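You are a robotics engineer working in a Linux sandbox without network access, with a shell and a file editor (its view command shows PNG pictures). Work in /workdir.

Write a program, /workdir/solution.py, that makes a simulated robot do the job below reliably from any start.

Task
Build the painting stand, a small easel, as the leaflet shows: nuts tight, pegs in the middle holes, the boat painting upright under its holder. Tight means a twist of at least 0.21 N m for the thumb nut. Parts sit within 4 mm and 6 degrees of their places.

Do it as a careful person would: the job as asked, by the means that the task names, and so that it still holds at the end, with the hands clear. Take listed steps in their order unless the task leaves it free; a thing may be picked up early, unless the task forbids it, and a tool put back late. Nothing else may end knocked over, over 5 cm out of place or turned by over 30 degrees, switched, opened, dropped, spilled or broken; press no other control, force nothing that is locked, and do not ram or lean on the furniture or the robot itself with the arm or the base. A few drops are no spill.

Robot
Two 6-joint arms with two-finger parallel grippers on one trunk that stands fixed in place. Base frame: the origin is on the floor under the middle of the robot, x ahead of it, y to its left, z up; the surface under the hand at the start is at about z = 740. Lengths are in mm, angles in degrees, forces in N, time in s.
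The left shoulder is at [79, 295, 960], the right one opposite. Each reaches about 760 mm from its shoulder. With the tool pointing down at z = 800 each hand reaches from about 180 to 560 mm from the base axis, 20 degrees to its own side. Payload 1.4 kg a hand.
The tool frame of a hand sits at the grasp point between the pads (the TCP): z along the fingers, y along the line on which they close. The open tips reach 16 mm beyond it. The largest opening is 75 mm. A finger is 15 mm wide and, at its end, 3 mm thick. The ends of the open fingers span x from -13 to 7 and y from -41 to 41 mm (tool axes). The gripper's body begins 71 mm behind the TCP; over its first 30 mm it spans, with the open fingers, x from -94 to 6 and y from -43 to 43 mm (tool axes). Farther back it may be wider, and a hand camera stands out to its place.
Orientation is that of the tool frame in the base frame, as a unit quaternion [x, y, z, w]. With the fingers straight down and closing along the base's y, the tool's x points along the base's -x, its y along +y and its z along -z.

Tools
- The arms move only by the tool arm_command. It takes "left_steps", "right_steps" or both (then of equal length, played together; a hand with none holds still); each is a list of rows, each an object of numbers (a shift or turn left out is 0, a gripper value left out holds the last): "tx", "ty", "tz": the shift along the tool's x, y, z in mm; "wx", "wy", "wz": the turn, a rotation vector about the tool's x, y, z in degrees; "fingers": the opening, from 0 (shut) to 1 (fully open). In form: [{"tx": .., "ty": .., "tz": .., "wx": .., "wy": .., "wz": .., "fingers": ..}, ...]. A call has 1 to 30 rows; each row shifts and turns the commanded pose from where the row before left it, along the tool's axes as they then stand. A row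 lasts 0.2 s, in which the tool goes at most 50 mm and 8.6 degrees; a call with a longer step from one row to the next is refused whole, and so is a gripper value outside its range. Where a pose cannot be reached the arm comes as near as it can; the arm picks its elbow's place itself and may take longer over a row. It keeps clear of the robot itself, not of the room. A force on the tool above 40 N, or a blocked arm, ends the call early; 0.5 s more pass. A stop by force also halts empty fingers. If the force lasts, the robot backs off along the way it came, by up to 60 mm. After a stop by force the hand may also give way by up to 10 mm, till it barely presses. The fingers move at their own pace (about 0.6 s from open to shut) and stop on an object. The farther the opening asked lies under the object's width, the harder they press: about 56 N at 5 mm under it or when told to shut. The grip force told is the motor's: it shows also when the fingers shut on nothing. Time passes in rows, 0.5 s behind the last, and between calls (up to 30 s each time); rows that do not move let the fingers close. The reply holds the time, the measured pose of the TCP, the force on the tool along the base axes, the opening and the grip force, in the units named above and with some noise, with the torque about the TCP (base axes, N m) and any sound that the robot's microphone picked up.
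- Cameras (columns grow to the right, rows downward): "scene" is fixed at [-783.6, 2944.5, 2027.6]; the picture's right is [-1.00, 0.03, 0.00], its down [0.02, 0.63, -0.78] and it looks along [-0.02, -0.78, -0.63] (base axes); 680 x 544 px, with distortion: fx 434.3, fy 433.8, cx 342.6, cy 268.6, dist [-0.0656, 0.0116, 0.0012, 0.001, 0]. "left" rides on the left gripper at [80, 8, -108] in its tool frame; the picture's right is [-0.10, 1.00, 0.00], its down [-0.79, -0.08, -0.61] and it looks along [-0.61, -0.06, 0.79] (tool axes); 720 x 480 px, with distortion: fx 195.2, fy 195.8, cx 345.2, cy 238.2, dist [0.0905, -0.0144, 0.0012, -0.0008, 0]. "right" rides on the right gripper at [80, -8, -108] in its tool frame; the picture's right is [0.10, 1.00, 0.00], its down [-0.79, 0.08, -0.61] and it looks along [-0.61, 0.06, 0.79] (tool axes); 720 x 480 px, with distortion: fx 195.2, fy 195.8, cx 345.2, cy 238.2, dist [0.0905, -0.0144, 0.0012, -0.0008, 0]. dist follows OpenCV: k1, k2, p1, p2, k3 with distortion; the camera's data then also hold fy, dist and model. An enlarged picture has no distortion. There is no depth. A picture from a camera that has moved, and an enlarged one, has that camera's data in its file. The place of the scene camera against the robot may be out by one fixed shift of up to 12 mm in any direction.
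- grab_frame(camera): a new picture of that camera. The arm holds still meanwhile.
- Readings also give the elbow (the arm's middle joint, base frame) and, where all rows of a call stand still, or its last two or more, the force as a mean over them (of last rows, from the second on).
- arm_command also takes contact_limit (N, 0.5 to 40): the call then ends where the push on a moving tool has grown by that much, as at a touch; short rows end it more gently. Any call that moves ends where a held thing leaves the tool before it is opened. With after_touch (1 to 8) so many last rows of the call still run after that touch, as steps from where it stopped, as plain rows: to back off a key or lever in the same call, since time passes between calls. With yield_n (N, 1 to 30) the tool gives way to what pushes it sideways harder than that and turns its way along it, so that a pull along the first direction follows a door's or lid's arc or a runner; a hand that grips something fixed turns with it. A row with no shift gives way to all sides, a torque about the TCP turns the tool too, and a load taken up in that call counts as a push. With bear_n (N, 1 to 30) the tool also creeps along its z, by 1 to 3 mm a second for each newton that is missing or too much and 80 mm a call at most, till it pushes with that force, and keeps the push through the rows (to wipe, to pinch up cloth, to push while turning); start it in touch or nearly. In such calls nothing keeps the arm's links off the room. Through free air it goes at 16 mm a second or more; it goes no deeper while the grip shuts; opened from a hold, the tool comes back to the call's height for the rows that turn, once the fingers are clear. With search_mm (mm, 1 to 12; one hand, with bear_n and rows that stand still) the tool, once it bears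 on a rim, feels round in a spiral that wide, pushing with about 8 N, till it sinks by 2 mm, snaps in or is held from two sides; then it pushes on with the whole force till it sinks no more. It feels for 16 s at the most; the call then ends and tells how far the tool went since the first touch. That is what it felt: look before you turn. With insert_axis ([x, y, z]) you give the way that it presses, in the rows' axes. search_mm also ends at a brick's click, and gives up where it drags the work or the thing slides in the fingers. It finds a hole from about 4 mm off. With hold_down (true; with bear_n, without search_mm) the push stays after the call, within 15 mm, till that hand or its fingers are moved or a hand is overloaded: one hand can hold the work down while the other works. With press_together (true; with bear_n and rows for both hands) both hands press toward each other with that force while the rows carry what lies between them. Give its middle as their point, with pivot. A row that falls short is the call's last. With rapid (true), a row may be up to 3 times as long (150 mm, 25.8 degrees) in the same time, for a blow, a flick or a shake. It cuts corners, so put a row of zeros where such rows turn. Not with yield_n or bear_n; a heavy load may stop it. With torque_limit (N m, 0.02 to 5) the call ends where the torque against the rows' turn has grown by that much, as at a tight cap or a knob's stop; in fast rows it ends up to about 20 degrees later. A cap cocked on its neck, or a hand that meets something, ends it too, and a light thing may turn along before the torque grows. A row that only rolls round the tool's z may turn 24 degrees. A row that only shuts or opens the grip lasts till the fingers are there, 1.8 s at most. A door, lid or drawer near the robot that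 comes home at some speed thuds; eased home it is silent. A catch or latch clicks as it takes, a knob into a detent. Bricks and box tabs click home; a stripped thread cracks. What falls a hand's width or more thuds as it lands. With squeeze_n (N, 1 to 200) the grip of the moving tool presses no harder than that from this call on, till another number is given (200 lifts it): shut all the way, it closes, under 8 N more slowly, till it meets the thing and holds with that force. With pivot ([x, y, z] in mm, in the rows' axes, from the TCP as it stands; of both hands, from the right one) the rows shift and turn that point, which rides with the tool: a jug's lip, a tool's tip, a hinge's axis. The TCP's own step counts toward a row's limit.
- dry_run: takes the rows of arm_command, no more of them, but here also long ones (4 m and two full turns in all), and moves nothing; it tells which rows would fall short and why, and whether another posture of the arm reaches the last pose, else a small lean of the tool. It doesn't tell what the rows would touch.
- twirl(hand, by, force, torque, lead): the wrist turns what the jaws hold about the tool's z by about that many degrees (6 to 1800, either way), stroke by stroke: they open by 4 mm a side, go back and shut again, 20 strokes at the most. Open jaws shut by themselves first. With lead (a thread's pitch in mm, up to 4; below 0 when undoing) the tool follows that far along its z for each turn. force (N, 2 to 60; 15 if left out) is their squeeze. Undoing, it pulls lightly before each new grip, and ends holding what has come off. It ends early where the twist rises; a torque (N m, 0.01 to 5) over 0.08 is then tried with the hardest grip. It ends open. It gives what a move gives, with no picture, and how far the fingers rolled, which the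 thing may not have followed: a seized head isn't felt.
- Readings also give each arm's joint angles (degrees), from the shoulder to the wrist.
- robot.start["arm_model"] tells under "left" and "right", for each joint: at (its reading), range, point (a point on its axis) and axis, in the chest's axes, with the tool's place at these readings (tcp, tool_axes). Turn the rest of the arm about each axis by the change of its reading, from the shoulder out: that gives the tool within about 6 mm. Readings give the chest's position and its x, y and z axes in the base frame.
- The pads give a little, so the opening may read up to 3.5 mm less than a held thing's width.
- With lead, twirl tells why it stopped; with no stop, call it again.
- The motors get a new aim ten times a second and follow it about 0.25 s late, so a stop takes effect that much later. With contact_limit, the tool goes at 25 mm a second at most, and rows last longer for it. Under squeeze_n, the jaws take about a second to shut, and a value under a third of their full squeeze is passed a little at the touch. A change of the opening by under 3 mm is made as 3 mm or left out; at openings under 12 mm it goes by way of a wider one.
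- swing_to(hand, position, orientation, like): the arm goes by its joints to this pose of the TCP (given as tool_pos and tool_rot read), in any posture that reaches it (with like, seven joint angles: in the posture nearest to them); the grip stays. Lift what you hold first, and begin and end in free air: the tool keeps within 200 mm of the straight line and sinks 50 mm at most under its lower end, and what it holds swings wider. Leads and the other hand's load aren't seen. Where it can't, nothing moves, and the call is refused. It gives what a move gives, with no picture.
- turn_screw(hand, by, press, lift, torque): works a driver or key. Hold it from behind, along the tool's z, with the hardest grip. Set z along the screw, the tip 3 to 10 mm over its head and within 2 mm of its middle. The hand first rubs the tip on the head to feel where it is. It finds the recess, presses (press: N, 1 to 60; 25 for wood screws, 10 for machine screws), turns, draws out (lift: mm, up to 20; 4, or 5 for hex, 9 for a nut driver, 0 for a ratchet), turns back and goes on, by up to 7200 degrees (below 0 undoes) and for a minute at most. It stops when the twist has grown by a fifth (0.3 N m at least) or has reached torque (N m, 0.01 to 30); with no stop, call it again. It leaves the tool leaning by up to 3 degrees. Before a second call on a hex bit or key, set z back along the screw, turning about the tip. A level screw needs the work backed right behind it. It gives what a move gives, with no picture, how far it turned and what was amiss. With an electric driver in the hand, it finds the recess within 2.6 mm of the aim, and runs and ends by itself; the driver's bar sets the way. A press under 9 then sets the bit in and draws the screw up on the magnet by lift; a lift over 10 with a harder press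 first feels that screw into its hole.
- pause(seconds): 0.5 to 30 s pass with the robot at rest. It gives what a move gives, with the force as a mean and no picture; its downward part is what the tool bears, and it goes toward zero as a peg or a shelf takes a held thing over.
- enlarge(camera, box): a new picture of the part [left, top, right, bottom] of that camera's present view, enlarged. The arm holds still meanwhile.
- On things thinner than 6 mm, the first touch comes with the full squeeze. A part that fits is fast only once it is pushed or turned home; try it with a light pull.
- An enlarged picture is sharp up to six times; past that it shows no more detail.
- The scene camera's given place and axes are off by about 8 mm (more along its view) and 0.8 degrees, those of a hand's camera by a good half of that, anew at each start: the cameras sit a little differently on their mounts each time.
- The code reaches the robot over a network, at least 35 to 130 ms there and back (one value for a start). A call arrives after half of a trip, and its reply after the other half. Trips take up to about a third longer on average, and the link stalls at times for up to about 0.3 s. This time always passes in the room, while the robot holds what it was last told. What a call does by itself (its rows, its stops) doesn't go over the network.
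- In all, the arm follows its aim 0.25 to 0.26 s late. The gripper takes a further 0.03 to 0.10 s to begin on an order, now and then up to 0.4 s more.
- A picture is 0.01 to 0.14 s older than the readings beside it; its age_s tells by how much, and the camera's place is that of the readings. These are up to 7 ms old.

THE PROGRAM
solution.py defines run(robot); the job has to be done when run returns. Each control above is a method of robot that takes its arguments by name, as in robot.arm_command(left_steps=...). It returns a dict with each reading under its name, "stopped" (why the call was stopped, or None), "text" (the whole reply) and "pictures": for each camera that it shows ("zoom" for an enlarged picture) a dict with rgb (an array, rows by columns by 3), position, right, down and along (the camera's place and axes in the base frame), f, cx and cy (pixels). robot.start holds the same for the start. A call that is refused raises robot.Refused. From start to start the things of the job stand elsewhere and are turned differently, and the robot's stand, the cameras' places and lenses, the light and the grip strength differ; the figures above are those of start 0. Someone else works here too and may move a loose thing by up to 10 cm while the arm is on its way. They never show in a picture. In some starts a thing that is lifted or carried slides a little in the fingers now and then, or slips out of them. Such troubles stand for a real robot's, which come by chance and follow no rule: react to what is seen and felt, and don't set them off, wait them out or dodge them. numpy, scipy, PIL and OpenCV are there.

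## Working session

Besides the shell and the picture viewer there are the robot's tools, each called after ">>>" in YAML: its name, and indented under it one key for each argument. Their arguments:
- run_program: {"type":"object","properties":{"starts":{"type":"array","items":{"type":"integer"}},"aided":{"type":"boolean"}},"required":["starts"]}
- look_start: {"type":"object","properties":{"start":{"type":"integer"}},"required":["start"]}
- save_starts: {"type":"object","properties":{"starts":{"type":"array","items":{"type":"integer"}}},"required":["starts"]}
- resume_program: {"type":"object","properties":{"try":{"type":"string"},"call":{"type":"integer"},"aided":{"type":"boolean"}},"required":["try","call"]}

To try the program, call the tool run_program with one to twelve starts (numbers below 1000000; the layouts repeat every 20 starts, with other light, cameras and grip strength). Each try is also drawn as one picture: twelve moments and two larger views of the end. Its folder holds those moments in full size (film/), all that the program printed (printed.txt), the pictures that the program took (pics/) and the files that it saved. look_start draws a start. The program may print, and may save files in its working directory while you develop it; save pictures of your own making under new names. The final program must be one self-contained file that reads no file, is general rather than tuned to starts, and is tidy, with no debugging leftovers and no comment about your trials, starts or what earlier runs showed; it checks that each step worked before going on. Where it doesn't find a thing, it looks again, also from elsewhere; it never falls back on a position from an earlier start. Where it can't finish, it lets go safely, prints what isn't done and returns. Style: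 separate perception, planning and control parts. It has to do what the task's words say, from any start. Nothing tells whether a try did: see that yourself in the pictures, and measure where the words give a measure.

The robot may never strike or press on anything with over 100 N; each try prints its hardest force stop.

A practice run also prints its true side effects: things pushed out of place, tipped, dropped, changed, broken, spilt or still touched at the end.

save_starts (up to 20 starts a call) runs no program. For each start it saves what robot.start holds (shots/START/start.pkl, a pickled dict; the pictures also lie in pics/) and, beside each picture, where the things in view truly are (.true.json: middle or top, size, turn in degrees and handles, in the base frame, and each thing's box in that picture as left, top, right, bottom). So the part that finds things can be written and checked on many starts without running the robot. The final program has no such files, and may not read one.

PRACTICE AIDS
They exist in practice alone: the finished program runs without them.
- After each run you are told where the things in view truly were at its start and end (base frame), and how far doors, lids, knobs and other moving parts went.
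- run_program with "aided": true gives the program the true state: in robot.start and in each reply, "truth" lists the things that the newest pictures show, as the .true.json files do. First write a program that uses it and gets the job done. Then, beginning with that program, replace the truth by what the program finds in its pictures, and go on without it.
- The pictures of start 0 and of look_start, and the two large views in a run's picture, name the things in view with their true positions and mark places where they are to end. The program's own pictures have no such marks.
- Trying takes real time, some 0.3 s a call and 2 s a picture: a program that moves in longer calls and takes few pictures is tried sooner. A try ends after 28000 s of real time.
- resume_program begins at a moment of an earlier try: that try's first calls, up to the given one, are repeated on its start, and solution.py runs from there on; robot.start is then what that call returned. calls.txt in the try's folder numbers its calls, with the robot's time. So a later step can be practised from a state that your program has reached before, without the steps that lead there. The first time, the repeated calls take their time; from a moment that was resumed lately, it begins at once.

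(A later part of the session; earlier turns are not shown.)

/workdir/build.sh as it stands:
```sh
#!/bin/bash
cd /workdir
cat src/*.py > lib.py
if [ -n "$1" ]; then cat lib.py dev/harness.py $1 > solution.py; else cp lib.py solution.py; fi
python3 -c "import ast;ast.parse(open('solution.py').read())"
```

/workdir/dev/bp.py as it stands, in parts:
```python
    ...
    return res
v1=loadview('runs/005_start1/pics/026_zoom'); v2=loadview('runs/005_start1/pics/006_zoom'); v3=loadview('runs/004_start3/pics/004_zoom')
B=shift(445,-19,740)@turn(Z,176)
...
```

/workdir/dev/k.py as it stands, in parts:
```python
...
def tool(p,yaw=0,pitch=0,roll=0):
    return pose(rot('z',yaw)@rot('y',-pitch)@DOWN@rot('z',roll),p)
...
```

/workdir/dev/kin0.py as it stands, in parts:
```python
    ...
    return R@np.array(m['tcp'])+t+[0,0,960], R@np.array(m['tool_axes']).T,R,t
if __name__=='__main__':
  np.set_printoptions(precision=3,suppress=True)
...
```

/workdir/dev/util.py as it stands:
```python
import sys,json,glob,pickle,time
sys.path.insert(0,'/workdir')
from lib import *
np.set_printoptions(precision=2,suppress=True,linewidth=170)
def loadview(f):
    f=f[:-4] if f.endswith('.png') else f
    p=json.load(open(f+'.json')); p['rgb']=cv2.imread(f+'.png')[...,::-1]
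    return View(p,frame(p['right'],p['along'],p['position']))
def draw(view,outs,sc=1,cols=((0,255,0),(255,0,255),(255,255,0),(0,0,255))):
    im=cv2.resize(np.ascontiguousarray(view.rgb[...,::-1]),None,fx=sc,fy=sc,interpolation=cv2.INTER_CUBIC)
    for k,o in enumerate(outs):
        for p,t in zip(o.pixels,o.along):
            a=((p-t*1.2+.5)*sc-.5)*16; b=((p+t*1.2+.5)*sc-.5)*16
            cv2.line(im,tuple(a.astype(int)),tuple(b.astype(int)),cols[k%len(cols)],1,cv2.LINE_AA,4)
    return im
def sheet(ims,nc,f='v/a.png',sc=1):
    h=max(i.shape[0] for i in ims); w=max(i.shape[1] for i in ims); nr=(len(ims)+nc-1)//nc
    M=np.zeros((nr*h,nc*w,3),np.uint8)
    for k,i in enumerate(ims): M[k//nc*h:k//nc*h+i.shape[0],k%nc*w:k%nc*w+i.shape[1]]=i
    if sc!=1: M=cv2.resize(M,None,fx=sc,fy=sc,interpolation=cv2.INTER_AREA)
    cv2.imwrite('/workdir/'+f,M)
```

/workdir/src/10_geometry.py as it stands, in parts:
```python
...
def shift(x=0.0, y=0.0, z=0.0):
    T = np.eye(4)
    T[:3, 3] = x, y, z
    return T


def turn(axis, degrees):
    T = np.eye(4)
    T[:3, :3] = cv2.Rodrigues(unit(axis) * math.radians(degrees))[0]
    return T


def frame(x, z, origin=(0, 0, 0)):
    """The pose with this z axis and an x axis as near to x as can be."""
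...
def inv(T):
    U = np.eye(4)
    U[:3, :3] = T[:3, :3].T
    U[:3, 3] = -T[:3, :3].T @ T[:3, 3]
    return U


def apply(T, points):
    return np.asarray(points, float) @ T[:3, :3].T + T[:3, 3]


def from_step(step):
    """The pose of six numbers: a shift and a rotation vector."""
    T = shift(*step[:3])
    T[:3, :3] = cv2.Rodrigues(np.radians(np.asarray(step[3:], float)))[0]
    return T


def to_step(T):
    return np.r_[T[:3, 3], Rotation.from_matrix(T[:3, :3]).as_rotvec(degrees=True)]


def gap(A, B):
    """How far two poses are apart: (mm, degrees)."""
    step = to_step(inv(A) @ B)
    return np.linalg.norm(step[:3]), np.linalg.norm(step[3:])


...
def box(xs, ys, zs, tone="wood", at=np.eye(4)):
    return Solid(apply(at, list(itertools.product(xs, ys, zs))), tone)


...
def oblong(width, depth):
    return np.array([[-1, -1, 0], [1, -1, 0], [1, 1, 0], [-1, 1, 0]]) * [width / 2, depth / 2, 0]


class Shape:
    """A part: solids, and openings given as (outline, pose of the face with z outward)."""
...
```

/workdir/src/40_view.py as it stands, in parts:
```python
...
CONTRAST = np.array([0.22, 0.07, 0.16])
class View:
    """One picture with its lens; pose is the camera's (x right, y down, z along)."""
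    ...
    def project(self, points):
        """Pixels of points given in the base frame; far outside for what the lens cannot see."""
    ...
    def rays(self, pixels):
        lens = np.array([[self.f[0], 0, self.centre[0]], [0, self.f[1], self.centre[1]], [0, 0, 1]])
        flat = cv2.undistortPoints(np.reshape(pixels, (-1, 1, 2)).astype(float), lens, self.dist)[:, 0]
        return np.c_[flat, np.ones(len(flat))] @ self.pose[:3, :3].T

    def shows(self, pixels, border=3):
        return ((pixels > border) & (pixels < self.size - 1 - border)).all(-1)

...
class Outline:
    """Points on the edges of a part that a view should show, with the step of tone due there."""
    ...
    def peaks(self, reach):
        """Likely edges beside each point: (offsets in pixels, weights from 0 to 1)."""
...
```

```bash
cd /workdir; cat > src/42_fit.py <<'E'


class Fit:
    """A part's pose as a picture tells it. information is about steps of the pose in its own
    frame; found is the share of the due edge points that the picture shows."""

    def __init__(self, pose, information, found, count):
        self.pose, self.information, self.found, self.count = pose, information, found, count


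def cross_matrix(v):
    return np.array([[0, -v[2], v[1]], [v[2], 0, -v[0]], [-v[1], v[0], 0]])


def carry(T):
    """The matrix that tells a small step of a frame as a step of its parent frame."""
    R = T[:3, :3]
    return np.block([[R, math.radians(1) * cross_matrix(T[:3, 3]) @ R], [np.zeros((3, 3)), R]])


def doubt(mm, degrees, about=np.eye(4)):
    """The covariance of a pose that is unsure by so much along and about the axes of a frame."""
    sigma = np.r_[np.broadcast_to(mm, 3), np.broadcast_to(degrees, 3)]
    return carry(about) @ np.diag(sigma ** 2.0) @ carry(about).T


def polish(view, shape, pose, expected, covariance, others, reaches):
    """Draw the part's edges onto the nearest fitting ones of the picture."""
    stiffness = np.linalg.inv(covariance)
    fit = Fit(pose, np.zeros((6, 6)), 0.0, 0)
    for reach in reaches:
        outline = Outline(view, shape, pose, others)
        if len(outline.pixels) < 8:
            break
        offsets, weights = outline.peaks(reach)
        slopes = np.stack([((view.project(apply(pose @ from_step(nudge), outline.local)) - outline.pixels)
                            * outline.normal).sum(1) for nudge in np.eye(6) * 0.02], 1) / 0.02
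        strayed = to_step(inv(expected) @ pose)
        share = 1 / (1 + np.bincount(outline.edge)[outline.edge] / 8)
        step = np.zeros(6)
        for width in np.geomspace(reach / 2, max(0.8, reach / 8), 8):
            misses = offsets - (slopes @ step)[:, None]
            belief = weights * np.exp(-0.5 * (misses / width) ** 2)
            support = belief.max(1)
            belief /= belief.sum(1, keepdims=True) + 0.15
            belief *= share[:, None] / width ** 2
            information = slopes.T * belief.sum(1) @ slopes
            step = np.linalg.solve(information + stiffness,
                                   slopes.T @ (belief * offsets).sum(1) - stiffness @ strayed)
        pose = pose @ from_step(step)
        due = np.clip(np.linalg.norm(outline.step, axis=1) / 2.5, 0.2, 1) * share ** 0.5
        fit = Fit(pose, information, float(support @ due / due.sum()), len(support))
    return fit


def slides(view, shape, pose, others, reach, count):
    """The poses, slid across the picture by up to reach pixels, whose outlines lie best on edges."""
    outline = Outline(view, shape, pose, others, spacing=9.0)
    if len(outline.pixels) < 8:
        return []
    coarse = max(1.5, reach / 14)
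    tones = cv2.resize(view.tones / CONTRAST.astype(np.float32), None, fx=1 / coarse, fy=1 / coarse,
                       interpolation=cv2.INTER_AREA)
    n = int(reach / coarse) + 1
    slopes = [np.pad(cv2.Sobel(tones, -1, dx, 1 - dx) / 4, ((n + 1,) * 2, (n + 1,) * 2, (0, 0))) for dx in (1, 0)]
    score = np.zeros((2 * n + 1, 2 * n + 1))
    for (u, v), normal, step in zip(((outline.pixels + 0.5) / coarse).astype(int) + 1, outline.normal, outline.step):
        patch = np.s_[v:v + 2 * n + 1, u:u + 2 * n + 1]
        due = np.linalg.norm(step)
        seen = (slopes[0][patch] * normal[0] + slopes[1][patch] * normal[1]) @ (step / due)
        score += np.tanh(np.maximum(seen, -0.3 * seen) / 1.5) * min(due / 2.5, 1)
    rows, cols = np.nonzero(score == ndimage.maximum_filter(score, 3))
    centre = apply(pose, outline.local.mean(0))
    pixel = view.project(centre)
    depth = (centre - view.pose[:3, 3]) @ view.pose[:3, 2]
    poses = []
    for k in np.argsort(-score[rows, cols])[:count]:
        here, there = view.rays([pixel, pixel + (np.array([cols[k], rows[k]]) - n) * coarse])
        poses.append(shift(*(there - here) * depth) @ pose)
    return poses


def fit_part(view, shape, expected, covariance, others=()):
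    """The best fit of a part near its expected pose; covariance tells how near."""
    spread = np.sqrt(np.linalg.eigvalsh((carry(shift(*-shape.middle)) @ covariance
                                         @ carry(shift(*-shape.middle)).T)[:3, :3])[-1])
    distance = np.linalg.norm(apply(expected, shape.middle) - view.pose[:3, 3])
    reach = float(np.clip(2.5 * spread * view.f[0] / distance, 4, 110))
    starts = [expected] + (slides(view, shape, expected, others, reach, 3) if reach > 6 else [])
    first = int(np.clip(reach / 2, 5, 16))
    stiffness = np.linalg.inv(covariance)

    def merit(fit):
        strayed = to_step(inv(expected) @ fit.pose)
        return fit.found - 0.003 * strayed @ stiffness @ strayed

    best = max((polish(view, shape, start, expected, covariance, others, (first, 5)) for start in starts), key=merit)
    return polish(view, shape, best.pose, expected, covariance, others, (4, 3))
E
./build.sh
cat > dev/meas_base.py <<'E'
from util import *
def base_shape(p):
    rw,rh,rx,by,lean,bt,bh,sz,lh,ly0,ly1,f0,f1,fz0,fz1,k0,k1,kz0,kz1,sx,sw,sd,mw,md,bl,so=p
    F=shift(0,by,sz)@turn(X,-lean)
    s=[box((a*rx-rw/2,a*rx+rw/2),(-110,110),(0,rh)) for a in (-1,1)]
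    s+=[box((-rx+rw/2,rx-rw/2),(f0,f1),(fz0,fz1),'dark'),box((-rx+rw/2,rx-rw/2),(k0,k1),(kz0,kz1))]
    s+=[box((-bl,bl),(ly0,ly1),(0,lh)),box((-bl,bl),(-bt/2,bt/2),(-bh,0),at=F)]
    return Shape(s,[(oblong(sw,sd),F@shift(a*sx,so)) for a in(-1,1)]+[(oblong(mw,md),F@shift(0,so))])
names='rw,rh,rx,by,lean,bt,bh,sz,lh,ly0,ly1,f0,f1,fz0,fz1,k0,k1,kz0,kz1,sx,sw,sd,mw,md,bl,so'.split(',')
p0=np.array([28,20,104,-15,12,38,45,65,22,-42,-4,-100,-72,2,16,65,95,2,16,100,26,20,32,14,125,0],float)
k=1/.95
def c(l,ox,oy): return np.array([((x-ox)*k,(y-oy)*k) for x,y in l])
F=shift(0,-15,65)@turn(X,-12)
def top(x,y): return apply(F,[x,y,0])
data=[('runs/005_start1/pics/026_zoom',c([(832,1218),(1222,1146),(1223,1198),(862,1256),(744,1037),(783,1026)],684,916),[top(-125,19),top(125,19),top(125,-19),top(-125,-19),(-118,110,20),(-90,110,20)]),
('runs/005_start1/pics/006_zoom',c([(130,206),(557,276),(543,300),(132,246),(604,102),(638,108),(152,282)],0,0),[top(125,-19),top(-125,-19),top(-125,19),top(125,19),(-90,-110,20),(-118,-110,20),(118,110,20)]),
('runs/004_start3/pics/007_zoom',c([(765,243),(1305,178),(1275,226),(800,280),(874,308),(1192,274)],680,0)*2052/2039,[top(125,-19),top(-125,-19),top(-125,19),top(125,19),(118,110,20),(-118,110,20)]),
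('runs/004_start3/pics/004_zoom',c([(241,406),(312,403),(124,325),(428,363),(627,33),(588,97)],0,0)*2052/2039,[top(125,-19),top(125,19),(118,-110,20),(118,110,20),(-118,110,20),(-90,110,20)]),
]
def pnp(v,obj,pix,B):
    r=least_squares(lambda s:(v.project(apply(B@from_step(s),obj))-pix).ravel(),np.zeros(6)); print(r.x,np.abs(r.fun).max())
    return B@from_step(r.x)
def joint(make,p0,views,poses,sig,reaches,names,others=None):
    p=p0.copy(); n=len(p)
    for reach in reaches:
        sh=make(p); rows=[];meas=[]
        dsh=[make(p+0.02*e).edges for e in np.eye(n)]
        for k,(v,P) in enumerate(zip(views,poses)):
            o=Outline(v,sh,P,others[k] if others else (),spacing=5)
            off,w=o.peaks(reach)
            a,b=sh.edges[o.edge,0],sh.edges[o.edge,1]; t=np.linalg.norm(o.local-a,axis=1)/np.linalg.norm(b-a,axis=1)
            J=np.zeros((len(t),n+6*len(views)))
            for i in range(n):
                E=dsh[i]; 
                mid=(E[:,0]+E[:,1])/2; m0=(a+b)/2
                d=np.linalg.norm(mid[None]-m0[:,None],axis=2)+np.linalg.norm(E[None,:,2]+E[None,:,3]-(sh.edges[o.edge,2]+sh.edges[o.edge,3])[:,None],axis=2)
                j=d.argmin(1); aa,bb=E[j,0],E[j,1]; sw=np.linalg.norm(aa-a,axis=1)>np.linalg.norm(bb-a,axis=1)
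                tt=np.where(sw,1-t,t)
                J[:,i]=((v.project(apply(P,aa+(bb-aa)*tt[:,None]))-o.pixels)*o.normal).sum(1)/0.02
            for i,e in enumerate(np.eye(6)):
                J[:,n+6*k+i]=((v.project(apply(P@from_step(e*.02),o.local))-o.pixels)*o.normal).sum(1)/.02
            rows.append(J); meas.append((off,w))
        J=np.vstack(rows); off=np.vstack([m[0] for m in meas]); w=np.vstack([m[1] for m in meas])
        K=np.diag(np.r_[1/sig**2*np.ones(n),np.ones(6*len(views))*1e-3]); x=np.zeros(J.shape[1]); s0=np.r_[p-p0,np.zeros(6*len(views))]
        for width in np.geomspace(reach/2,max(.8,reach/6),8):
            bel=w*np.exp(-.5*((off-(J@x)[:,None])/width)**2); sup=bel.max(1).mean(); bel/=bel.sum(1,keepdims=True)+.15; bel/=width**2*4
            H=J.T*bel.sum(1)@J+K
            x=np.linalg.solve(H,J.T@(bel*off).sum(1)-K@s0)
        p=p+x[:n]; poses=[P@from_step(x[n+6*k:n+6*k+6]) for k,P in enumerate(poses)]
    sd=np.sqrt(np.diag(np.linalg.inv(H)))[:n]
    print(round(sup,2),', '.join(f'{a}={b:.1f}({s:.1f})' for a,b,s in zip(names,p,sd)))
    return p,poses
if __name__=='__main__':
    views=[loadview(d[0]) for d in data]
    Bs=[shift(445,-19,740)@turn(Z,176)]*2+[shift(413,52,740)@turn(Z,-91)]*2
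    poses=[pnp(v,np.array(d[2],float),d[1],B) for v,d,B in zip(views,data,Bs)]
    sig=np.ones(len(p0))*4; sig[names.index('bl')]=.05
    p,poses=joint(base_shape,p0,views,poses,sig,[16,12,10,8,6,5,4,3],names)
    sheet([draw(v,[Outline(v,base_shape(p),P)],1.35) for v,P in zip(views,poses)],2)
E
python3 dev/meas_base.py
```

```text
[-13.41 -18.51   1.59  -2.38   3.29   4.92] 5.009257402796067
[-6.41  2.04  8.33  0.98  0.87  2.15] 18.910064331706508
[-2.29 -4.56 -9.31 -4.12 -1.14  0.97] 4.553575448820624
[ 13.21   4.11 -14.58  -5.69  -7.58  -3.3 ] 13.644695562278173
0.71 rw=29.9(0.1), rh=16.8(0.2), rx=99.9(0.1), by=-9.6(0.1), lean=7.9(0.1), bt=40.2(0.1), bh=51.2(0.3), sz=62.3(0.2), lh=15.7(0.2), ly0=-37.8(0.2), ly1=-5.2(0.3), f0=-103.0(0.2), f1=-75.1(0.2), fz0=2.3(0.3), fz1=13.6(0.2), k0=70.0(0.1), k1=100.0(0.1), kz0=2.5(0.3), kz1=13.8(0.2), sx=99.8(0.1), sw=24.0(0.2), sd=17.7(0.2), mw=30.0(0.4), md=11.7(0.3), bl=125.0(0.0), so=-0.4(0.1)
```

View /workdir/v/a.png

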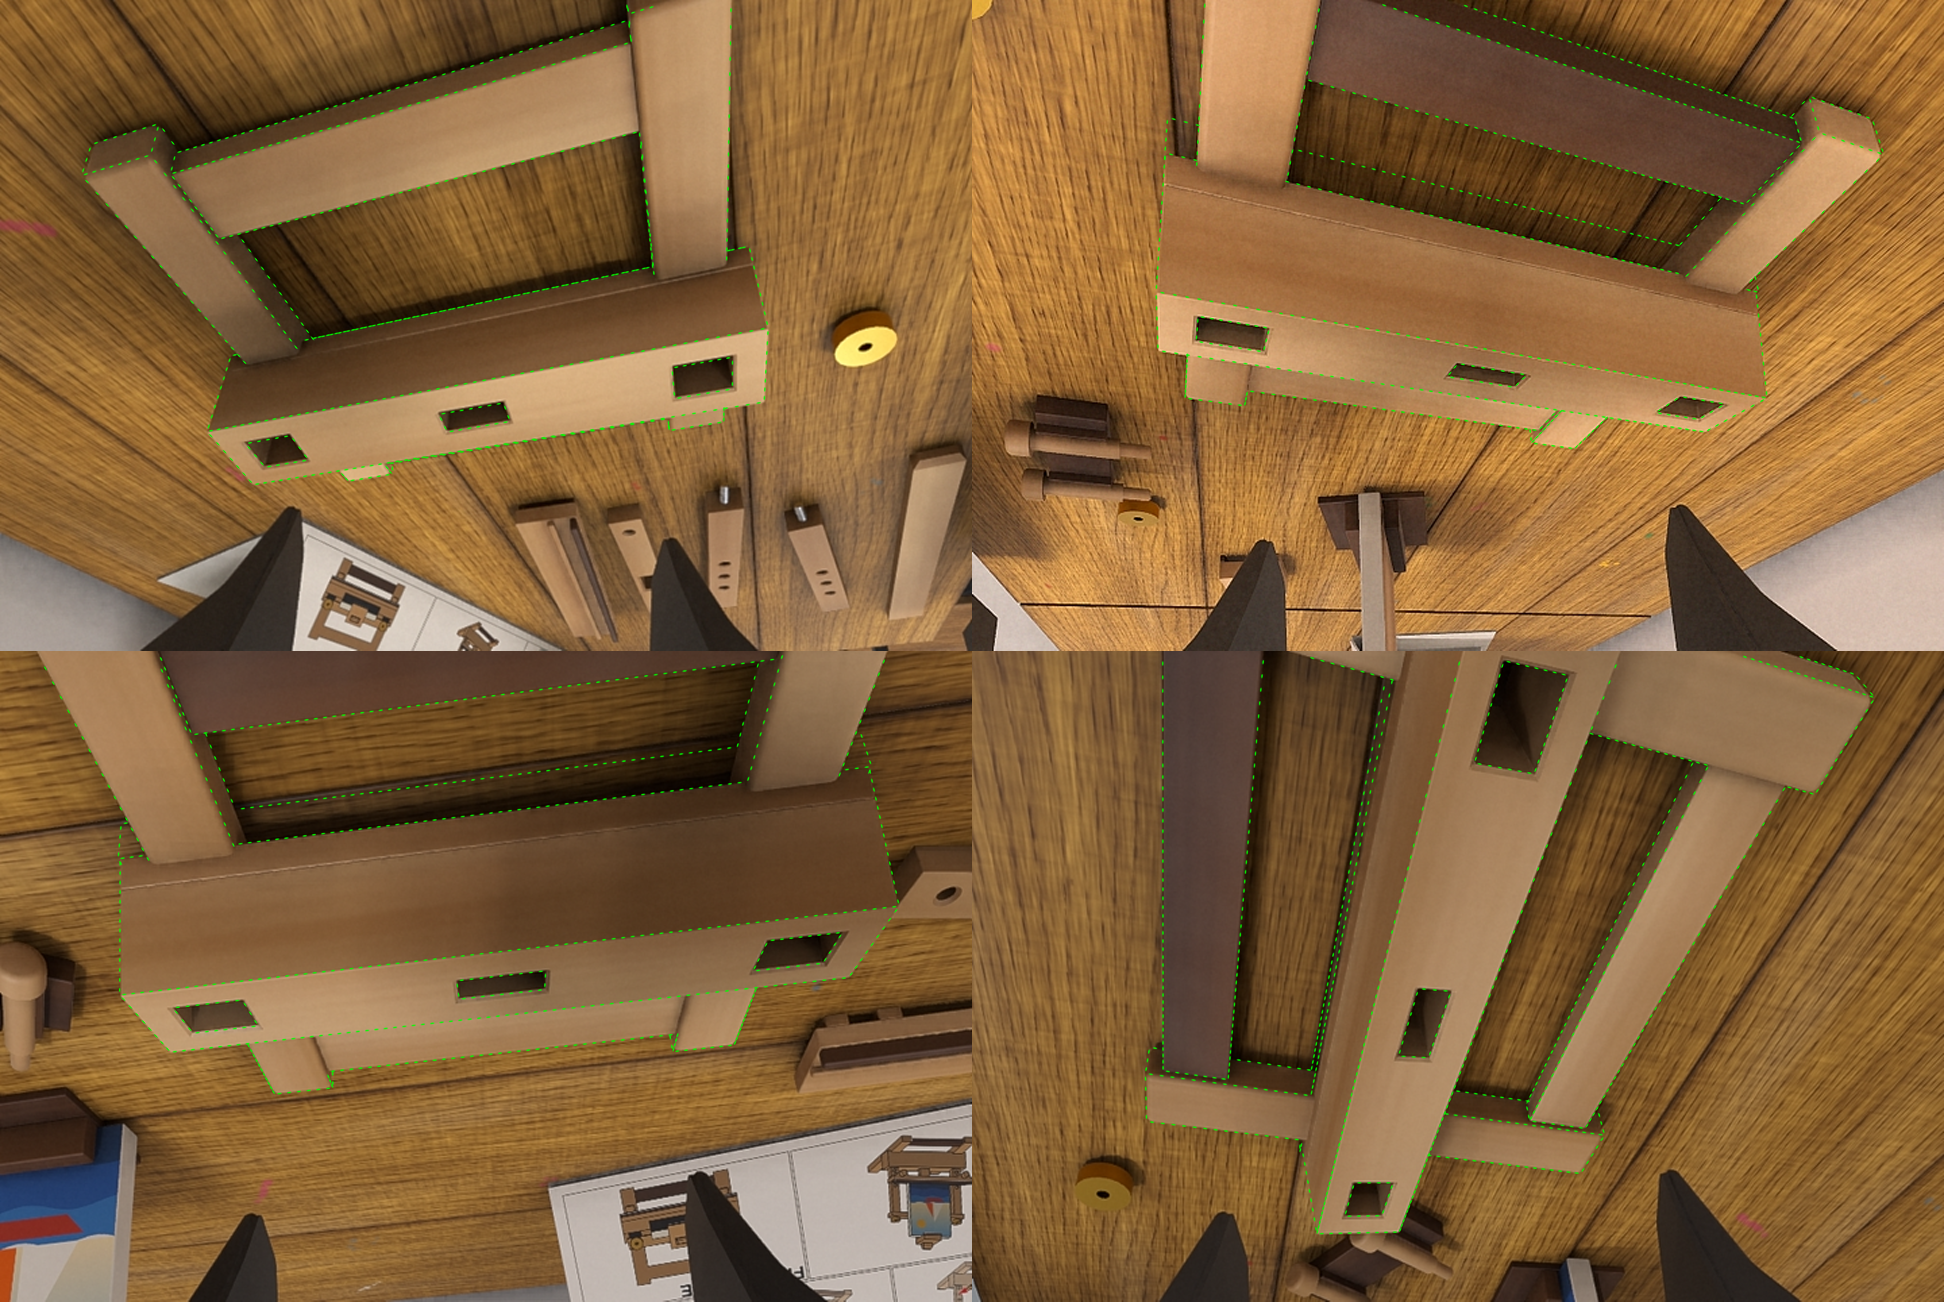

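```bash
cd /workdir; cat > src/30_arm.py <<'E'


# =============================================================================
# The robot's build
# =============================================================================

SIDE = {"left": 1, "right": -1}
LIMITS = np.array([[-148, -88, 2, -88, 2, -118], [173, 118, 175, 88, 178, 118]], float)
UPPER_ARM, FOREARM, WRIST, HAND = 264.0, (245.0, 60.0), 74.0, (44.0, 166.3)
DOWN = turn(Y, 180)


def tool_pose(position, yaw=0.0, pitch=0.0, roll=0.0):
    """A hand that points down, raised by pitch toward the heading yaw, and rolled."""
    return shift(*position) @ turn(Z, yaw) @ turn(Y, -pitch) @ DOWN @ turn(Z, roll)


def links(hand, q):
    """The frames of shoulder, elbow, wrist, hand and TCP at these six joint angles."""
    s = SIDE[hand]
    shoulder = shift(60, 300 * s, 960) @ turn(Z, -s * q[0]) @ shift(20) @ turn(Y, q[1])
    elbow = shoulder @ shift(z=UPPER_ARM) @ turn(Y, q[2] - 90)
    wrist = elbow @ shift(FOREARM[0], 0, FOREARM[1]) @ turn(Y, q[3] - 90)
    palm = wrist @ shift(z=-WRIST) @ turn(X, s * (q[4] - 90))
    return shoulder, elbow, wrist, palm, palm @ turn(Z, s * q[5]) @ shift(-HAND[0], 0, -HAND[1]) @ DOWN


def joints(hand, tool):
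    """The joint angles, elbow up, that give this pose of the TCP; None if it is too far."""
    s = SIDE[hand]
    x, z = tool[:3, 0], tool[:3, 2]
    palm = tool[:3, 3] - HAND[0] * x - HAND[1] * z - (60, 300 * s, 960)
    yaw = math.atan2(palm[1], palm[0])
    out, across = np.array([[math.cos(yaw), math.sin(yaw), 0], [-math.sin(yaw), math.cos(yaw), 0]])
    pitch, sway = math.atan2(z @ out, -z[2]), math.asin(min(1, max(-1, z @ across)))
    far, high = palm @ out - 20 - WRIST * math.sin(pitch), palm[2] + WRIST * math.cos(pitch)
    a, b, c = UPPER_ARM, math.hypot(*FOREARM), math.hypot(far, high)
    if not 30 < c < a + b:
        return None
    lift = math.atan2(far, high) - math.acos((a * a + c * c - b * b) / (2 * a * c))
    bend = math.pi - math.acos((a * a + b * b - c * c) / (2 * a * b)) + math.atan2(FOREARM[1], FOREARM[0])
    unrolled = -out * math.cos(pitch) - Z * math.sin(pitch)
    sideways = across * math.cos(sway) - (out * math.sin(pitch) - Z * math.cos(pitch)) * math.sin(sway)
    roll = math.atan2(x @ sideways, x @ unrolled)
    return np.degrees([-s * yaw, lift, bend, math.pi - pitch - lift - bend, math.pi / 2 + s * sway, -s * roll])


def leeway(q):
    """Degrees between a posture and the nearest joint limit or the stretched elbow."""
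    return -90.0 if q is None else min((q - LIMITS[0]).min(), (LIMITS[1] - q).min(), q[2] - 26)
E
cat > dev/t1.py <<'E'
import time,pickle
def rd(r,h):
    T=shift(*r[h+'_tool_pos']); T[:3,:3]=Rotation.from_quat(r[h+'_tool_rot']).as_matrix(); return T
def run(robot):
    np.set_printoptions(precision=2,suppress=True,linewidth=170)
    st={'r':robot.start}; cmd={h:rd(robot.start,h) for h in SIDE}
    def go(h,T,pad=0):
        q0,q1=joints(h,cmd[h]),joints(h,T)
        n=1
        while True:
            P=[links(h,q0+(q1-q0)*k/n)[-1] for k in range(n+1)]
            if all(gap(a,b)[0]<45 and gap(a,b)[1]<8 for a,b in zip(P,P[1:])): break
            n+=1
        rows=[dict(zip(['tx','ty','tz','wx','wy','wz'],map(float,to_step(inv(a)@b)))) for a,b in zip(P,P[1:])]+[{'tx':0}]*pad
        while rows:
            st['r']=robot.arm_command(**{h+'_steps':rows[:30]}); rows=rows[30:]
            if st['r']['stopped']: print(st['r']['stopped'])
        cmd[h]=T
    def rep(h,s): 
        e=to_step(rd(st['r'],h)@inv(shift(*(rd(st['r'],h)[:3,3]-cmd[h][:3,3]))@cmd[h])) [3:]
        print(s,rd(st['r'],h)[:3,3]-cmd[h][:3,3],e,st['r'][h+'_wrist_force'],st['r']['time_s'],round(time.time()-t0,1))
    t0=time.time()
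    go('right',tool_pose((250,-450,1000),-20,10)); rep('right','park')
    h='left'
    T=tool_pose((400,200,900),0,40)
    go(h,T); rep(h,'a')
    for k in range(2): go(h,T); rep(h,'zero')
    for d in [(1,0,0)]*4+[(-1,0,0)]*6+[(0,1,0)]*5+[(0,-1,0)]*6+[(0,0,1)]*5+[(0,0,-1)]*6:
        go(h,shift(*d)@cmd[h]); rep(h,d)
    st['r']=robot.pause(seconds=3); rep(h,'pause')
    rng=np.random.default_rng(0); B=np.array([413,52,775.]); log=[]
    for h in ['left','right']:
        n=0
        while n<18:
            T=tool_pose((rng.uniform(230,520),SIDE[h]*rng.uniform(-60,330),rng.uniform(900 if h=='left' else 975,1080)),SIDE[h]*rng.uniform(-70,20),rng.uniform(-5,60),rng.uniform(-90,90))
            if leeway(joints(h,T))<6: continue
            l=apply(inv(T),B)-(80,0,-108); az=math.degrees(math.atan2(-l[0],l[2])); 
            if not(0<az<30 and abs(l[1])<.45*l[2] and np.linalg.norm(l)>260): continue
            go(h,T,1); rep(h,'view'); n+=1
            r=robot.grab_frame(camera=h); v=View(r['pictures'][h],frame(r['pictures'][h]['right'],r['pictures'][h]['along'],r['pictures'][h]['position']))
            u,w=v.project(B); s=min(300,195*230/np.linalg.norm(l))
            r=robot.enlarge(camera=h,box=[float(x) for x in (max(0,u-s),max(0,w-s*2/3),min(720,u+s),w+s*2/3)])
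            log.append((h,r))
        go(h,tool_pose((250,450*SIDE[h],1000),20*SIDE[h],10))
    pickle.dump(log,open('log.pkl','wb'))
E
./build.sh dev/t1.py; python3 - <<'E'
import sys; sys.path.insert(0,'dev')
from util import *
for h in SIDE:
    q=np.array([10,20,100,30,60,40.]); T=links(h,q)[-1]; print(joints(h,T))
d=pickle.load(open('shots/0/start.pkl','rb')); print(links('right',np.delete(d['right_joint angles'],2))[-1][:3,3],d['right_tool_pos'])
E
```

```text
[ 10.  20. 100.  30.  60.  40.]
[ 10.  20. 100.  30.  60.  40.]
[264.95 -69.2  978.32] [265.2, -68.9, 978.4]
```

>>> run_program:
  starts: [3]
  aided: true

```text
start 3: the program ran to its end; ended at 156 s after 147 calls; force stops 0; side effects: none; picture: runs/006_start3/film.png
truly, at the start (base frame, mm): easel base middle [413.0, 52.0, 775.0], turned -91.0 degrees; easel upright middle [325.0, 309.0, 749.0], turned -5.0 degrees; ledge peg middle [446.0, -153.0, 758.0], turned -121.0 degrees; easel upright middle [392.0, 344.0, 749.0], turned -5.0 degrees; ledge peg middle [414.0, -205.0, 758.0], turned -121.0 degrees; easel mast middle [242.0, 322.0, 746.0], turned -5.0 degrees; cross rail middle [464.0, 332.0, 747.0], turned -100.0 degrees; canvas ledge middle [556.0, 336.0, 755.0], turned -88.0 degrees; canvas holder middle [328.0, -379.0, 751.0], turned -25.0 degrees; boat painting middle [564.0, -225.0, 836.0], turned -88.0 degrees; thumb nut middle [277.0, -128.0, 747.0], turned 91.0 degrees; thumb nut middle [486.0, -305.0, 747.0], turned 173.0 degrees; peg rest middle [426.0, -176.0, 749.0], turned -121.0 degrees; slotted rest middle [564.0, -225.0, 755.0], turned -88.0 degrees
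truly, at the end (base frame, mm): easel base middle [413.0, 52.0, 775.0], turned -91.0 degrees; easel upright middle [325.0, 309.0, 749.0], turned -5.0 degrees; ledge peg middle [446.0, -153.0, 758.0], turned -121.0 degrees; easel upright middle [392.0, 344.0, 749.0], turned -5.0 degrees; ledge peg middle [414.0, -205.0, 758.0], turned -121.0 degrees; easel mast middle [242.0, 322.0, 746.0], turned -5.0 degrees; cross rail middle [464.0, 332.0, 747.0], turned -100.0 degrees; canvas ledge middle [556.0, 336.0, 755.0], turned -88.0 degrees; canvas holder middle [328.0, -379.0, 751.0], turned -25.0 degrees; boat painting middle [564.0, -225.0, 836.0], turned -88.0 degrees; thumb nut middle [277.0, -128.0, 747.0], turned 91.0 degrees; thumb nut middle [486.0, -305.0, 747.0], turned 173.0 degrees; peg rest middle [426.0, -176.0, 749.0], turned -121.0 degrees; slotted rest middle [564.0, -225.0, 755.0], turned -88.0 degrees
-0.44 -0.32 -0.2 ] [-2.4, 2.2, -1.8] 39.3 13.3
view [ 1.64  0.57 -0.78] [-0.14  0.25  0.21] [1.4, 1.3, 1.1] 42.0 15.2
view [-0.12 -0.62 -0.24] [-0.24  0.19  0.16] [-2.6, 2.8, -0.7] 45.4 17.0
view [ 2.15  0.42 -0.69] [ 0.39 -0.5   0.03] [1.0, -0.2, 1.0] 48.6 19.0
view [ 0.27  0.53 -0.44] [-0.25  0.01  0.32] [-2.2, 0.3, -2.0] 53.0 21.0
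view [ 1.57  1.57 -0.39] [0.1  0.05 0.09] [0.0, 3.0, -2.5] 57.9 23.6
view [-0.68  1.57  1.24] [ 0.08 -0.13  0.19] [-2.8, 1.8, -1.4] 62.3 25.7
view [1.75 0.62 0.33] [ 0.26 -0.13  0.17] [1.6, -0.4, 2.0] 65.2 27.6
view [-0.47  0.3  -1.35] [-0.18  0.1  -0.15] [-0.3, 0.9, 0.3] 69.0 29.7
view [ 0.14 -1.56  0.86] [-0.25 -0.24 -0.02] [-1.6, -0.5, -0.4] 72.7 31.7
view [ 1.    0.09 -1.77] [ 0.08  0.21 -0.28] [1.6, 0.6, 0.4] 77.3 34.0
view [ 0.87 -0.55  1.53] [ 0.4  -0.22  0.02] [-0.3, -0.7, 3.2] 80.5 36.1
view [ 1.85 -1.57 -3.02] [-0.3  -0.04 -0.22] [3.2, 3.2, 3.7] 82.2 37.7
view [1.22 0.21 0.69] [-0.09 -0.08  0.6 ] [0.9, -0.2, 1.4] 85.2 39.3
view [-0.2   0.45  0.2 ] [-0.03 -0.05 -0.19] [-2.6, 1.7, -1.5] 88.8 41.2
view [ 0.73 -0.31 -2.04] [0.3  0.11 0.43] [-1.4, -0.2, -2.8] 93.3 43.6
view [ 1.43 -0.06 -0.  ] [-0.21 -0.1   0.09] [0.8, 1.7, -0.3] 98.3 46.2
view [-0.77  1.43  1.11] [ 0.51 -0.11  0.33] [-1.7, -1.7, -0.8] 105.6 49.3
view [0.6  0.11 0.22] [-0.09  0.33 -0.12] [0.5, 1.0, 2.3] 109.6 51.5
view [-1.2   1.12  1.41] [0.35 0.25 0.16] [-0.3, -1.0, 0.4] 110.9 53.8
view [0.84 1.89 0.06] [-0.05 -0.23  0.28] [-2.7, -0.5, -4.4] 113.3 55.5
view [-0.3   1.31 -0.42] [ 0.35  0.18 -0.02] [-0.8, -1.5, -0.9] 115.8 57.6
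view [ 0.9   1.57 -1.18] [-0.19 -0.28 -0.15] [4.2, 3.3, 4.4] 118.8 59.4
view [-1.04  0.5   0.56] [ 0.    0.02 -0.06] [-6.0, -2.5, -5.3] 120.7 61.2
view [-0.3  -1.47  0.97] [-0.04 -0.02  0.12] [-5.1, -6.1, -3.5] 122.9 63.0
view [-0.32 -1.08 -4.03] [-0.29  0.48 -0.16] [3.7, -1.4, 0.3] 125.0 64.6
view [ 1.03  2.6  -0.41] [0.15 0.49 0.34] [1.2, 1.8, 1.5] 127.6 66.3
view [0.04 1.46 0.14] [-0.08 -0.08  0.14] [-5.6, 1.0, -3.3] 130.3 68.1
view [-0.64  1.25 -0.65] [0.08 0.   0.27] [-0.6, -0.1, -1.1] 132.7 70.1
view [-1.51 -0.31  0.92] [ 0.34 -0.18  0.32] [-4.8, -1.4, -2.9] 134.8 71.8
view [-0.53  0.72 -0.32] [0.28 0.43 0.06] [0.8, -0.5, 1.4] 137.8 73.6
view [-1.74 -1.44 -0.54] [-0.27  0.29  0.09] [0.2, -1.8, -2.4] 142.0 75.8
view [0.43 0.74 0.91] [ 0.14 -0.38 -0.22] [-3.3, -1.5, -2.6] 146.1 78.1
view [-0.08  1.21 -0.8 ] [-0.18  0.23  0.48] [1.2, 1.9, 1.3] 149.9 80.0
view [-0.36 -2.78 -1.15] [-0.1   0.22 -0.68] [-1.8, -1.0, -1.6] 152.4 81.7
```

```bash
cd /workdir; head -40 runs/006_start3/printed.txt; cat > dev/meas_base2.py <<'E'
from meas_base import *
def shape2(p):
    rw,rh,rx,by,lean,bt,bh,sz,f0,f1,fz0,fz1,k0,k1,kz0,kz1,sx,sw,sd,mw,md,bl,so,ry,z0=p
    F=shift(0,by,sz)@turn(X,-lean)
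    s=[box((a*rx-rw/2,a*rx+rw/2),(-ry,ry),(z0,rh)) for a in (-1,1)]
    s+=[box((-rx+rw/2,rx-rw/2),(f0,f1),(fz0,fz1),'dark'),box((-rx+rw/2,rx-rw/2),(k0,k1),(kz0,kz1))]
    s+=[box((-bl,bl),(-bt/2,bt/2),(-bh,0),at=F)]
    return Shape(s,[(oblong(sw,sd),F@shift(a*sx,so)) for a in(-1,1)]+[(oblong(mw,md),F@shift(0,so))])
names='rw,rh,rx,by,lean,bt,bh,sz,f0,f1,fz0,fz1,k0,k1,kz0,kz1,sx,sw,sd,mw,md,bl,so,ry,z0'.split(',')
p0=np.array([30,20,100,-9.6,8,40,51,66,-103,-75,5,17,70,100,5,17,100,24.5,18.5,30.5,12.5,125,0,110,0],float)
log=pickle.load(open('runs/006_start3/log.pkl','rb'))
B=shift(413,52,740)@turn(Z,-91); sh=shape2(p0); views=[];poses=[]
for h,r in log:
    p=r['pictures']['zoom']; v=View(p,frame(p['right'],p['along'],p['position']))
    t=time.time(); f=fit_part(v,sh,B,doubt(14,4,shift(*sh.middle))); print(h,round(f.found,2),f.count,to_step(inv(B)@f.pose),round(time.time()-t,2))
    views.append(v); poses.append(f.pose)
sig=np.ones(len(p0))*3; sig[names.index('bl')]=.02; sig[names.index('z0')]=.02
p,poses=joint(shape2,p0,views,poses,sig,[5,4,3,3],names)
sheet([draw(v,[Outline(v,shape2(p),P)]) for v,P in zip(views,poses)],6,sc=.46)
pickle.dump(poses,open('v/poses.pkl','wb'))
E
python3 dev/meas_base2.py
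```

```text
park [ 0.4 -1.2  1.2] [-0.08  0.47  0.68] [1.1, -0.6, 2.1] 1.2 0.3
a [ 0.2  0.2 -0.8] [ 0.15  0.12 -0.07] [-3.4, 2.8, 0.6] 3.0 0.8
zero [ 0.   0.4 -0.8] [ 0.15  0.12 -0.07] [0.9, 0.4, -0.5] 3.8 1.0
zero [ 0.   0.4 -0.8] [ 0.15  0.12 -0.07] [0.7, -0.3, 0.4] 4.5 1.2
(1, 0, 0) [-0.9  0.4 -0.8] [ 0.15  0.12 -0.07] [-0.9, 0.3, -0.6] 5.3 1.4
(1, 0, 0) [-1.5  1.4 -0.8] [0.11 0.23 0.04] [-1.4, 0.6, 0.8] 6.1 2.0
(1, 0, 0) [-2.1  0.4 -0.8] [ 0.15  0.12 -0.07] [-2.5, 1.2, -0.2] 6.9 2.2
(1, 0, 0) [-2.   0.7 -0.6] [0.11 0.12 0.04] [-2.5, 0.9, 0.1] 7.7 2.4
(-1, 0, 0) [-1.2  0.4 -0.5] [0.11 0.12 0.04] [0.1, 0.0, -0.2] 8.5 2.6
(-1, 0, 0) [-0.4  0.2 -0.6] [ 0.04  0.01 -0.11] [0.3, -0.1, 1.2] 9.3 2.8
(-1, 0, 0) [ 0.4 -0.1 -0.1] [ 0.04  0.01 -0.11] [5.0, -1.8, -0.6] 10.1 3.0
(-1, 0, 0) [ 1.2  0.1 -0.7] [ 0.04  0.01 -0.11] [1.9, -1.1, -0.1] 10.8 3.3
(-1, 0, 0) [ 1.  -0.1 -0.2] [ 0.04  0.01 -0.11] [2.5, 0.3, 3.7] 11.6 3.7
(-1, 0, 0) [ 0.9  0.7 -0.9] [ 0.15  0.12 -0.07] [1.9, -0.4, -0.3] 12.4 3.9
(0, 1, 0) [ 0.8 -0.3 -0.9] [ 0.15  0.12 -0.07] [2.8, 0.1, 0.0] 13.2 4.1
(0, 1, 0) [ 0.9 -0.8 -0.5] [ 0.04  0.01 -0.11] [2.0, -0.7, 0.7] 13.9 4.3
(0, 1, 0) [-0.2 -0.3 -1.5] [0.18 0.12 0.19] [-4.6, 0.4, -1.8] 14.7 4.6
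(0, 1, 0) [-0.2 -0.9 -1.4] [0.11 0.12 0.04] [1.0, -0.5, -0.3] 15.5 4.8
(0, 1, 0) [ 0.2 -0.4 -1.5] [0.28 0.12 0.23] [2.3, -0.8, -0.3] 16.3 5.0
(0, -1, 0) [ 0.1  0.3 -1.6] [0.22 0.12 0.08] [2.5, -1.4, 0.4] 17.1 5.4
(0, -1, 0) [-0.1  0.5 -1.4] [ 0.25  0.12 -0.03] [-0.3, -1.1, 0.5] 17.9 5.6
(0, -1, 0) [-0.2  0.9 -1.2] [ 0.25  0.12 -0.03] [0.5, 1.5, 1.1] 18.6 5.9
(0, -1, 0) [-0.5  1.2 -1.3] [ 0.15  0.12 -0.07] [0.0, 1.4, 0.9] 19.4 6.1
(0, -1, 0) [-0.7  0.9 -1.3] [ 0.19  0.12 -0.18] [0.5, 1.4, 0.0] 20.2 6.3
(0, -1, 0) [-1.1  1.  -1.2] [ 0.19  0.12 -0.18] [-1.7, 0.9, -0.2] 21.0 6.6
(0, 0, 1) [-1.5  0.2 -2.2] [ 0.19  0.12 -0.18] [-0.2, 0.0, -0.9] 21.7 6.8
(0, 0, 1) [-1.7  0.4 -3. ] [ 0.19  0.23 -0.18] [-0.1, 0.6, -1.6] 22.5 7.2
(0, 0, 1) [-0.8  0.4 -2.4] [ 0.19  0.12 -0.18] [0.2, 0.6, -1.5] 23.3 7.4
(0, 0, 1) [-0.9  0.4 -3.3] [ 0.19  0.23 -0.18] [0.1, 1.4, -0.7] 24.1 7.6
(0, 0, 1) [-0.9  0.1 -3.8] [ 0.19  0.23 -0.18] [1.5, 0.6, -1.6] 24.8 7.8
(0, 0, -1) [-0.9  0.1 -2.8] [ 0.19  0.23 -0.18] [0.5, -0.2, -1.5] 25.6 8.0
(0, 0, -1) [-1.   0.  -1.9] [ 0.19  0.23 -0.18] [1.5, 1.2, 0.2] 26.4 8.2
(0, 0, -1) [-0.7  0.  -0.8] [ 0.19  0.23 -0.18] [0.6, 0.6, 0.1] 27.2 8.5
(0, 0, -1) [-0.2 -0.1  0.6] [ 0.04  0.01 -0.11] [-0.4, 0.4, 1.4] 28.0 8.9
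(0, 0, -1) [ 0.3 -0.5  1.4] [-0.03 -0.24 -0.25] [0.9, 0.1, 1.7] 28.8 9.2
(0, 0, -1) [ 1.1 -0.7  1.8] [-0.03 -0.24 -0.25] [1.6, -0.8, 1.2] 29.5 9.4
pause [ 0.9 -0.7  1.7] [-0.03 -0.24 -0.25] [1.3, -0.2, 1.0] 33.1 10.3
view [ 2.48 -0.05 -0.8 ] [ 0.13 -0.14  0.52] [2.3, -0.2, 0.5] 36.1 11.3
view [-1.45 -0.69 -0.09] [-0.44 -0.32 -0.2 ] [-2.4, 2.2, -1.8] 39.3 13.3
view [ 1.64  0.57 -0.78] [-0.14  0.25  0.21] [1.4, 1.3, 1.1] 42.0 15.2
left 0.6 677 [ 6.18 -7.66 -3.46 -2.24 -1.51 -0.36] 0.12
left 0.67 716 [ 1.16 -7.86 -1.25 -2.34 -1.59  1.24] 0.1
left 0.58 662 [12.76  5.49 13.05 -0.08 -3.22  0.23] 0.09
left 0.65 712 [-0.55 -7.04 -5.31 -2.49 -1.03  0.93] 0.1
left 0.63 626 [10.85  0.44  7.09 -1.12 -3.2   0.57] 0.1
left 0.64 761 [14.87 -9.75  2.57 -1.8  -1.97  0.39] 0.11
left 0.64 669 [ -2.3  -18.44 -13.73  -2.88  -0.99   0.29] 0.11
left 0.63 748 [ 5.43 -8.5  -2.01 -2.2  -1.36  0.4 ] 0.11
left 0.52 739 [16.36 -0.38  9.84 -0.6  -2.47 -0.34] 0.1
left 0.68 680 [  6.41 -10.8   -1.51  -2.25  -2.47   0.13] 0.1
left 0.6 731 [ 9.16 -4.39  2.79 -1.81 -1.91  1.13] 0.1
left 0.67 689 [ -0.58 -16.48  -9.63  -2.58  -1.4    0.8 ] 0.11
left 0.58 711 [ 7.28  1.54  9.22 -1.23 -2.88  0.66] 0.1
left 0.65 774 [10.19 -6.37  0.79 -1.83 -2.49  0.6 ] 0.11
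left 0.6 704 [ 9.45 -8.56 -2.49 -1.95 -1.71 -0.3 ] 0.09
left 0.66 698 [  4.26 -10.74  -0.59  -2.26  -2.02   0.56] 0.09
left 0.63 687 [10.87 -7.7  -0.89 -1.67 -1.96  0.25] 0.09
left 0.6 617 [ -4.56 -13.08 -12.51  -2.94  -0.81   0.45] 0.09
right 0.65 713 [-34.28  -0.16   8.63   2.07   3.59   2.98] 0.09
right 0.54 730 [-31.42   8.4   21.44   2.89   2.16   2.07] 0.09
right 0.52 768 [-22.93  11.25  19.79   2.97   1.67   1.45] 0.1
right 0.5 641 [ 3.37 18.3  -1.73  4.94 -1.27  2.23] 0.09
right 0.6 728 [-28.46  -3.41   7.31   0.64   2.53   2.06] 0.1
right 0.6 760 [-33.92  13.22  16.66   3.36   2.49   2.54] 0.1
right 0.58 730 [-19.99  26.26   6.64   4.73   1.57   2.22] 0.1
right 0.52 756 [-21.05   8.83   6.43   2.65   1.88   2.52] 0.1
right 0.48 616 [-0.47 19.09 -6.96  5.2  -0.5   2.25] 0.09
right 0.63 808 [-37.91   5.98  13.7    2.04   3.04   2.45] 0.1
right 0.49 649 [-0.49 23.56  3.7   5.82 -1.14  1.78] 0.09
right 0.53 690 [-0.23 12.69 -2.18  5.05 -1.01  2.54] 0.09
right 0.59 758 [-16.52  16.39   2.59   4.43   1.75   2.86] 0.1
right 0.47 514 [ 13.7   12.3  -14.57   4.68  -3.38   1.48] 0.08
right 0.62 729 [-34.25   1.64  10.71   1.66   2.98   2.65] 0.09
right 0.56 698 [-22.33  21.76   5.24   3.96   2.08   2.3 ] 0.1
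right 0.62 741 [-23.44  13.59  12.24   3.57   2.05   2.61] 0.1
right 0.57 761 [-28.47  14.63  11.78   3.93   2.34   2.66] 0.1
0.72 rw=30.0(0.0), rh=16.7(0.0), rx=100.1(0.0), by=-9.3(0.0), lean=7.9(0.0), bt=40.4(0.0), bh=51.5(0.1), sz=62.4(0.1), f0=-102.9(0.1), f1=-75.2(0.0), fz0=3.0(0.1), fz1=13.8(0.1), k0=70.2(0.1), k1=100.5(0.1), kz0=2.1(0.1), kz1=13.4(0.1), sx=100.1(0.0), sw=23.9(0.1), sd=17.7(0.1), mw=30.0(0.1), md=11.8(0.1), bl=125.0(0.0), so=-0.6(0.0), ry=109.9(0.1), z0=0.0(0.0)
```

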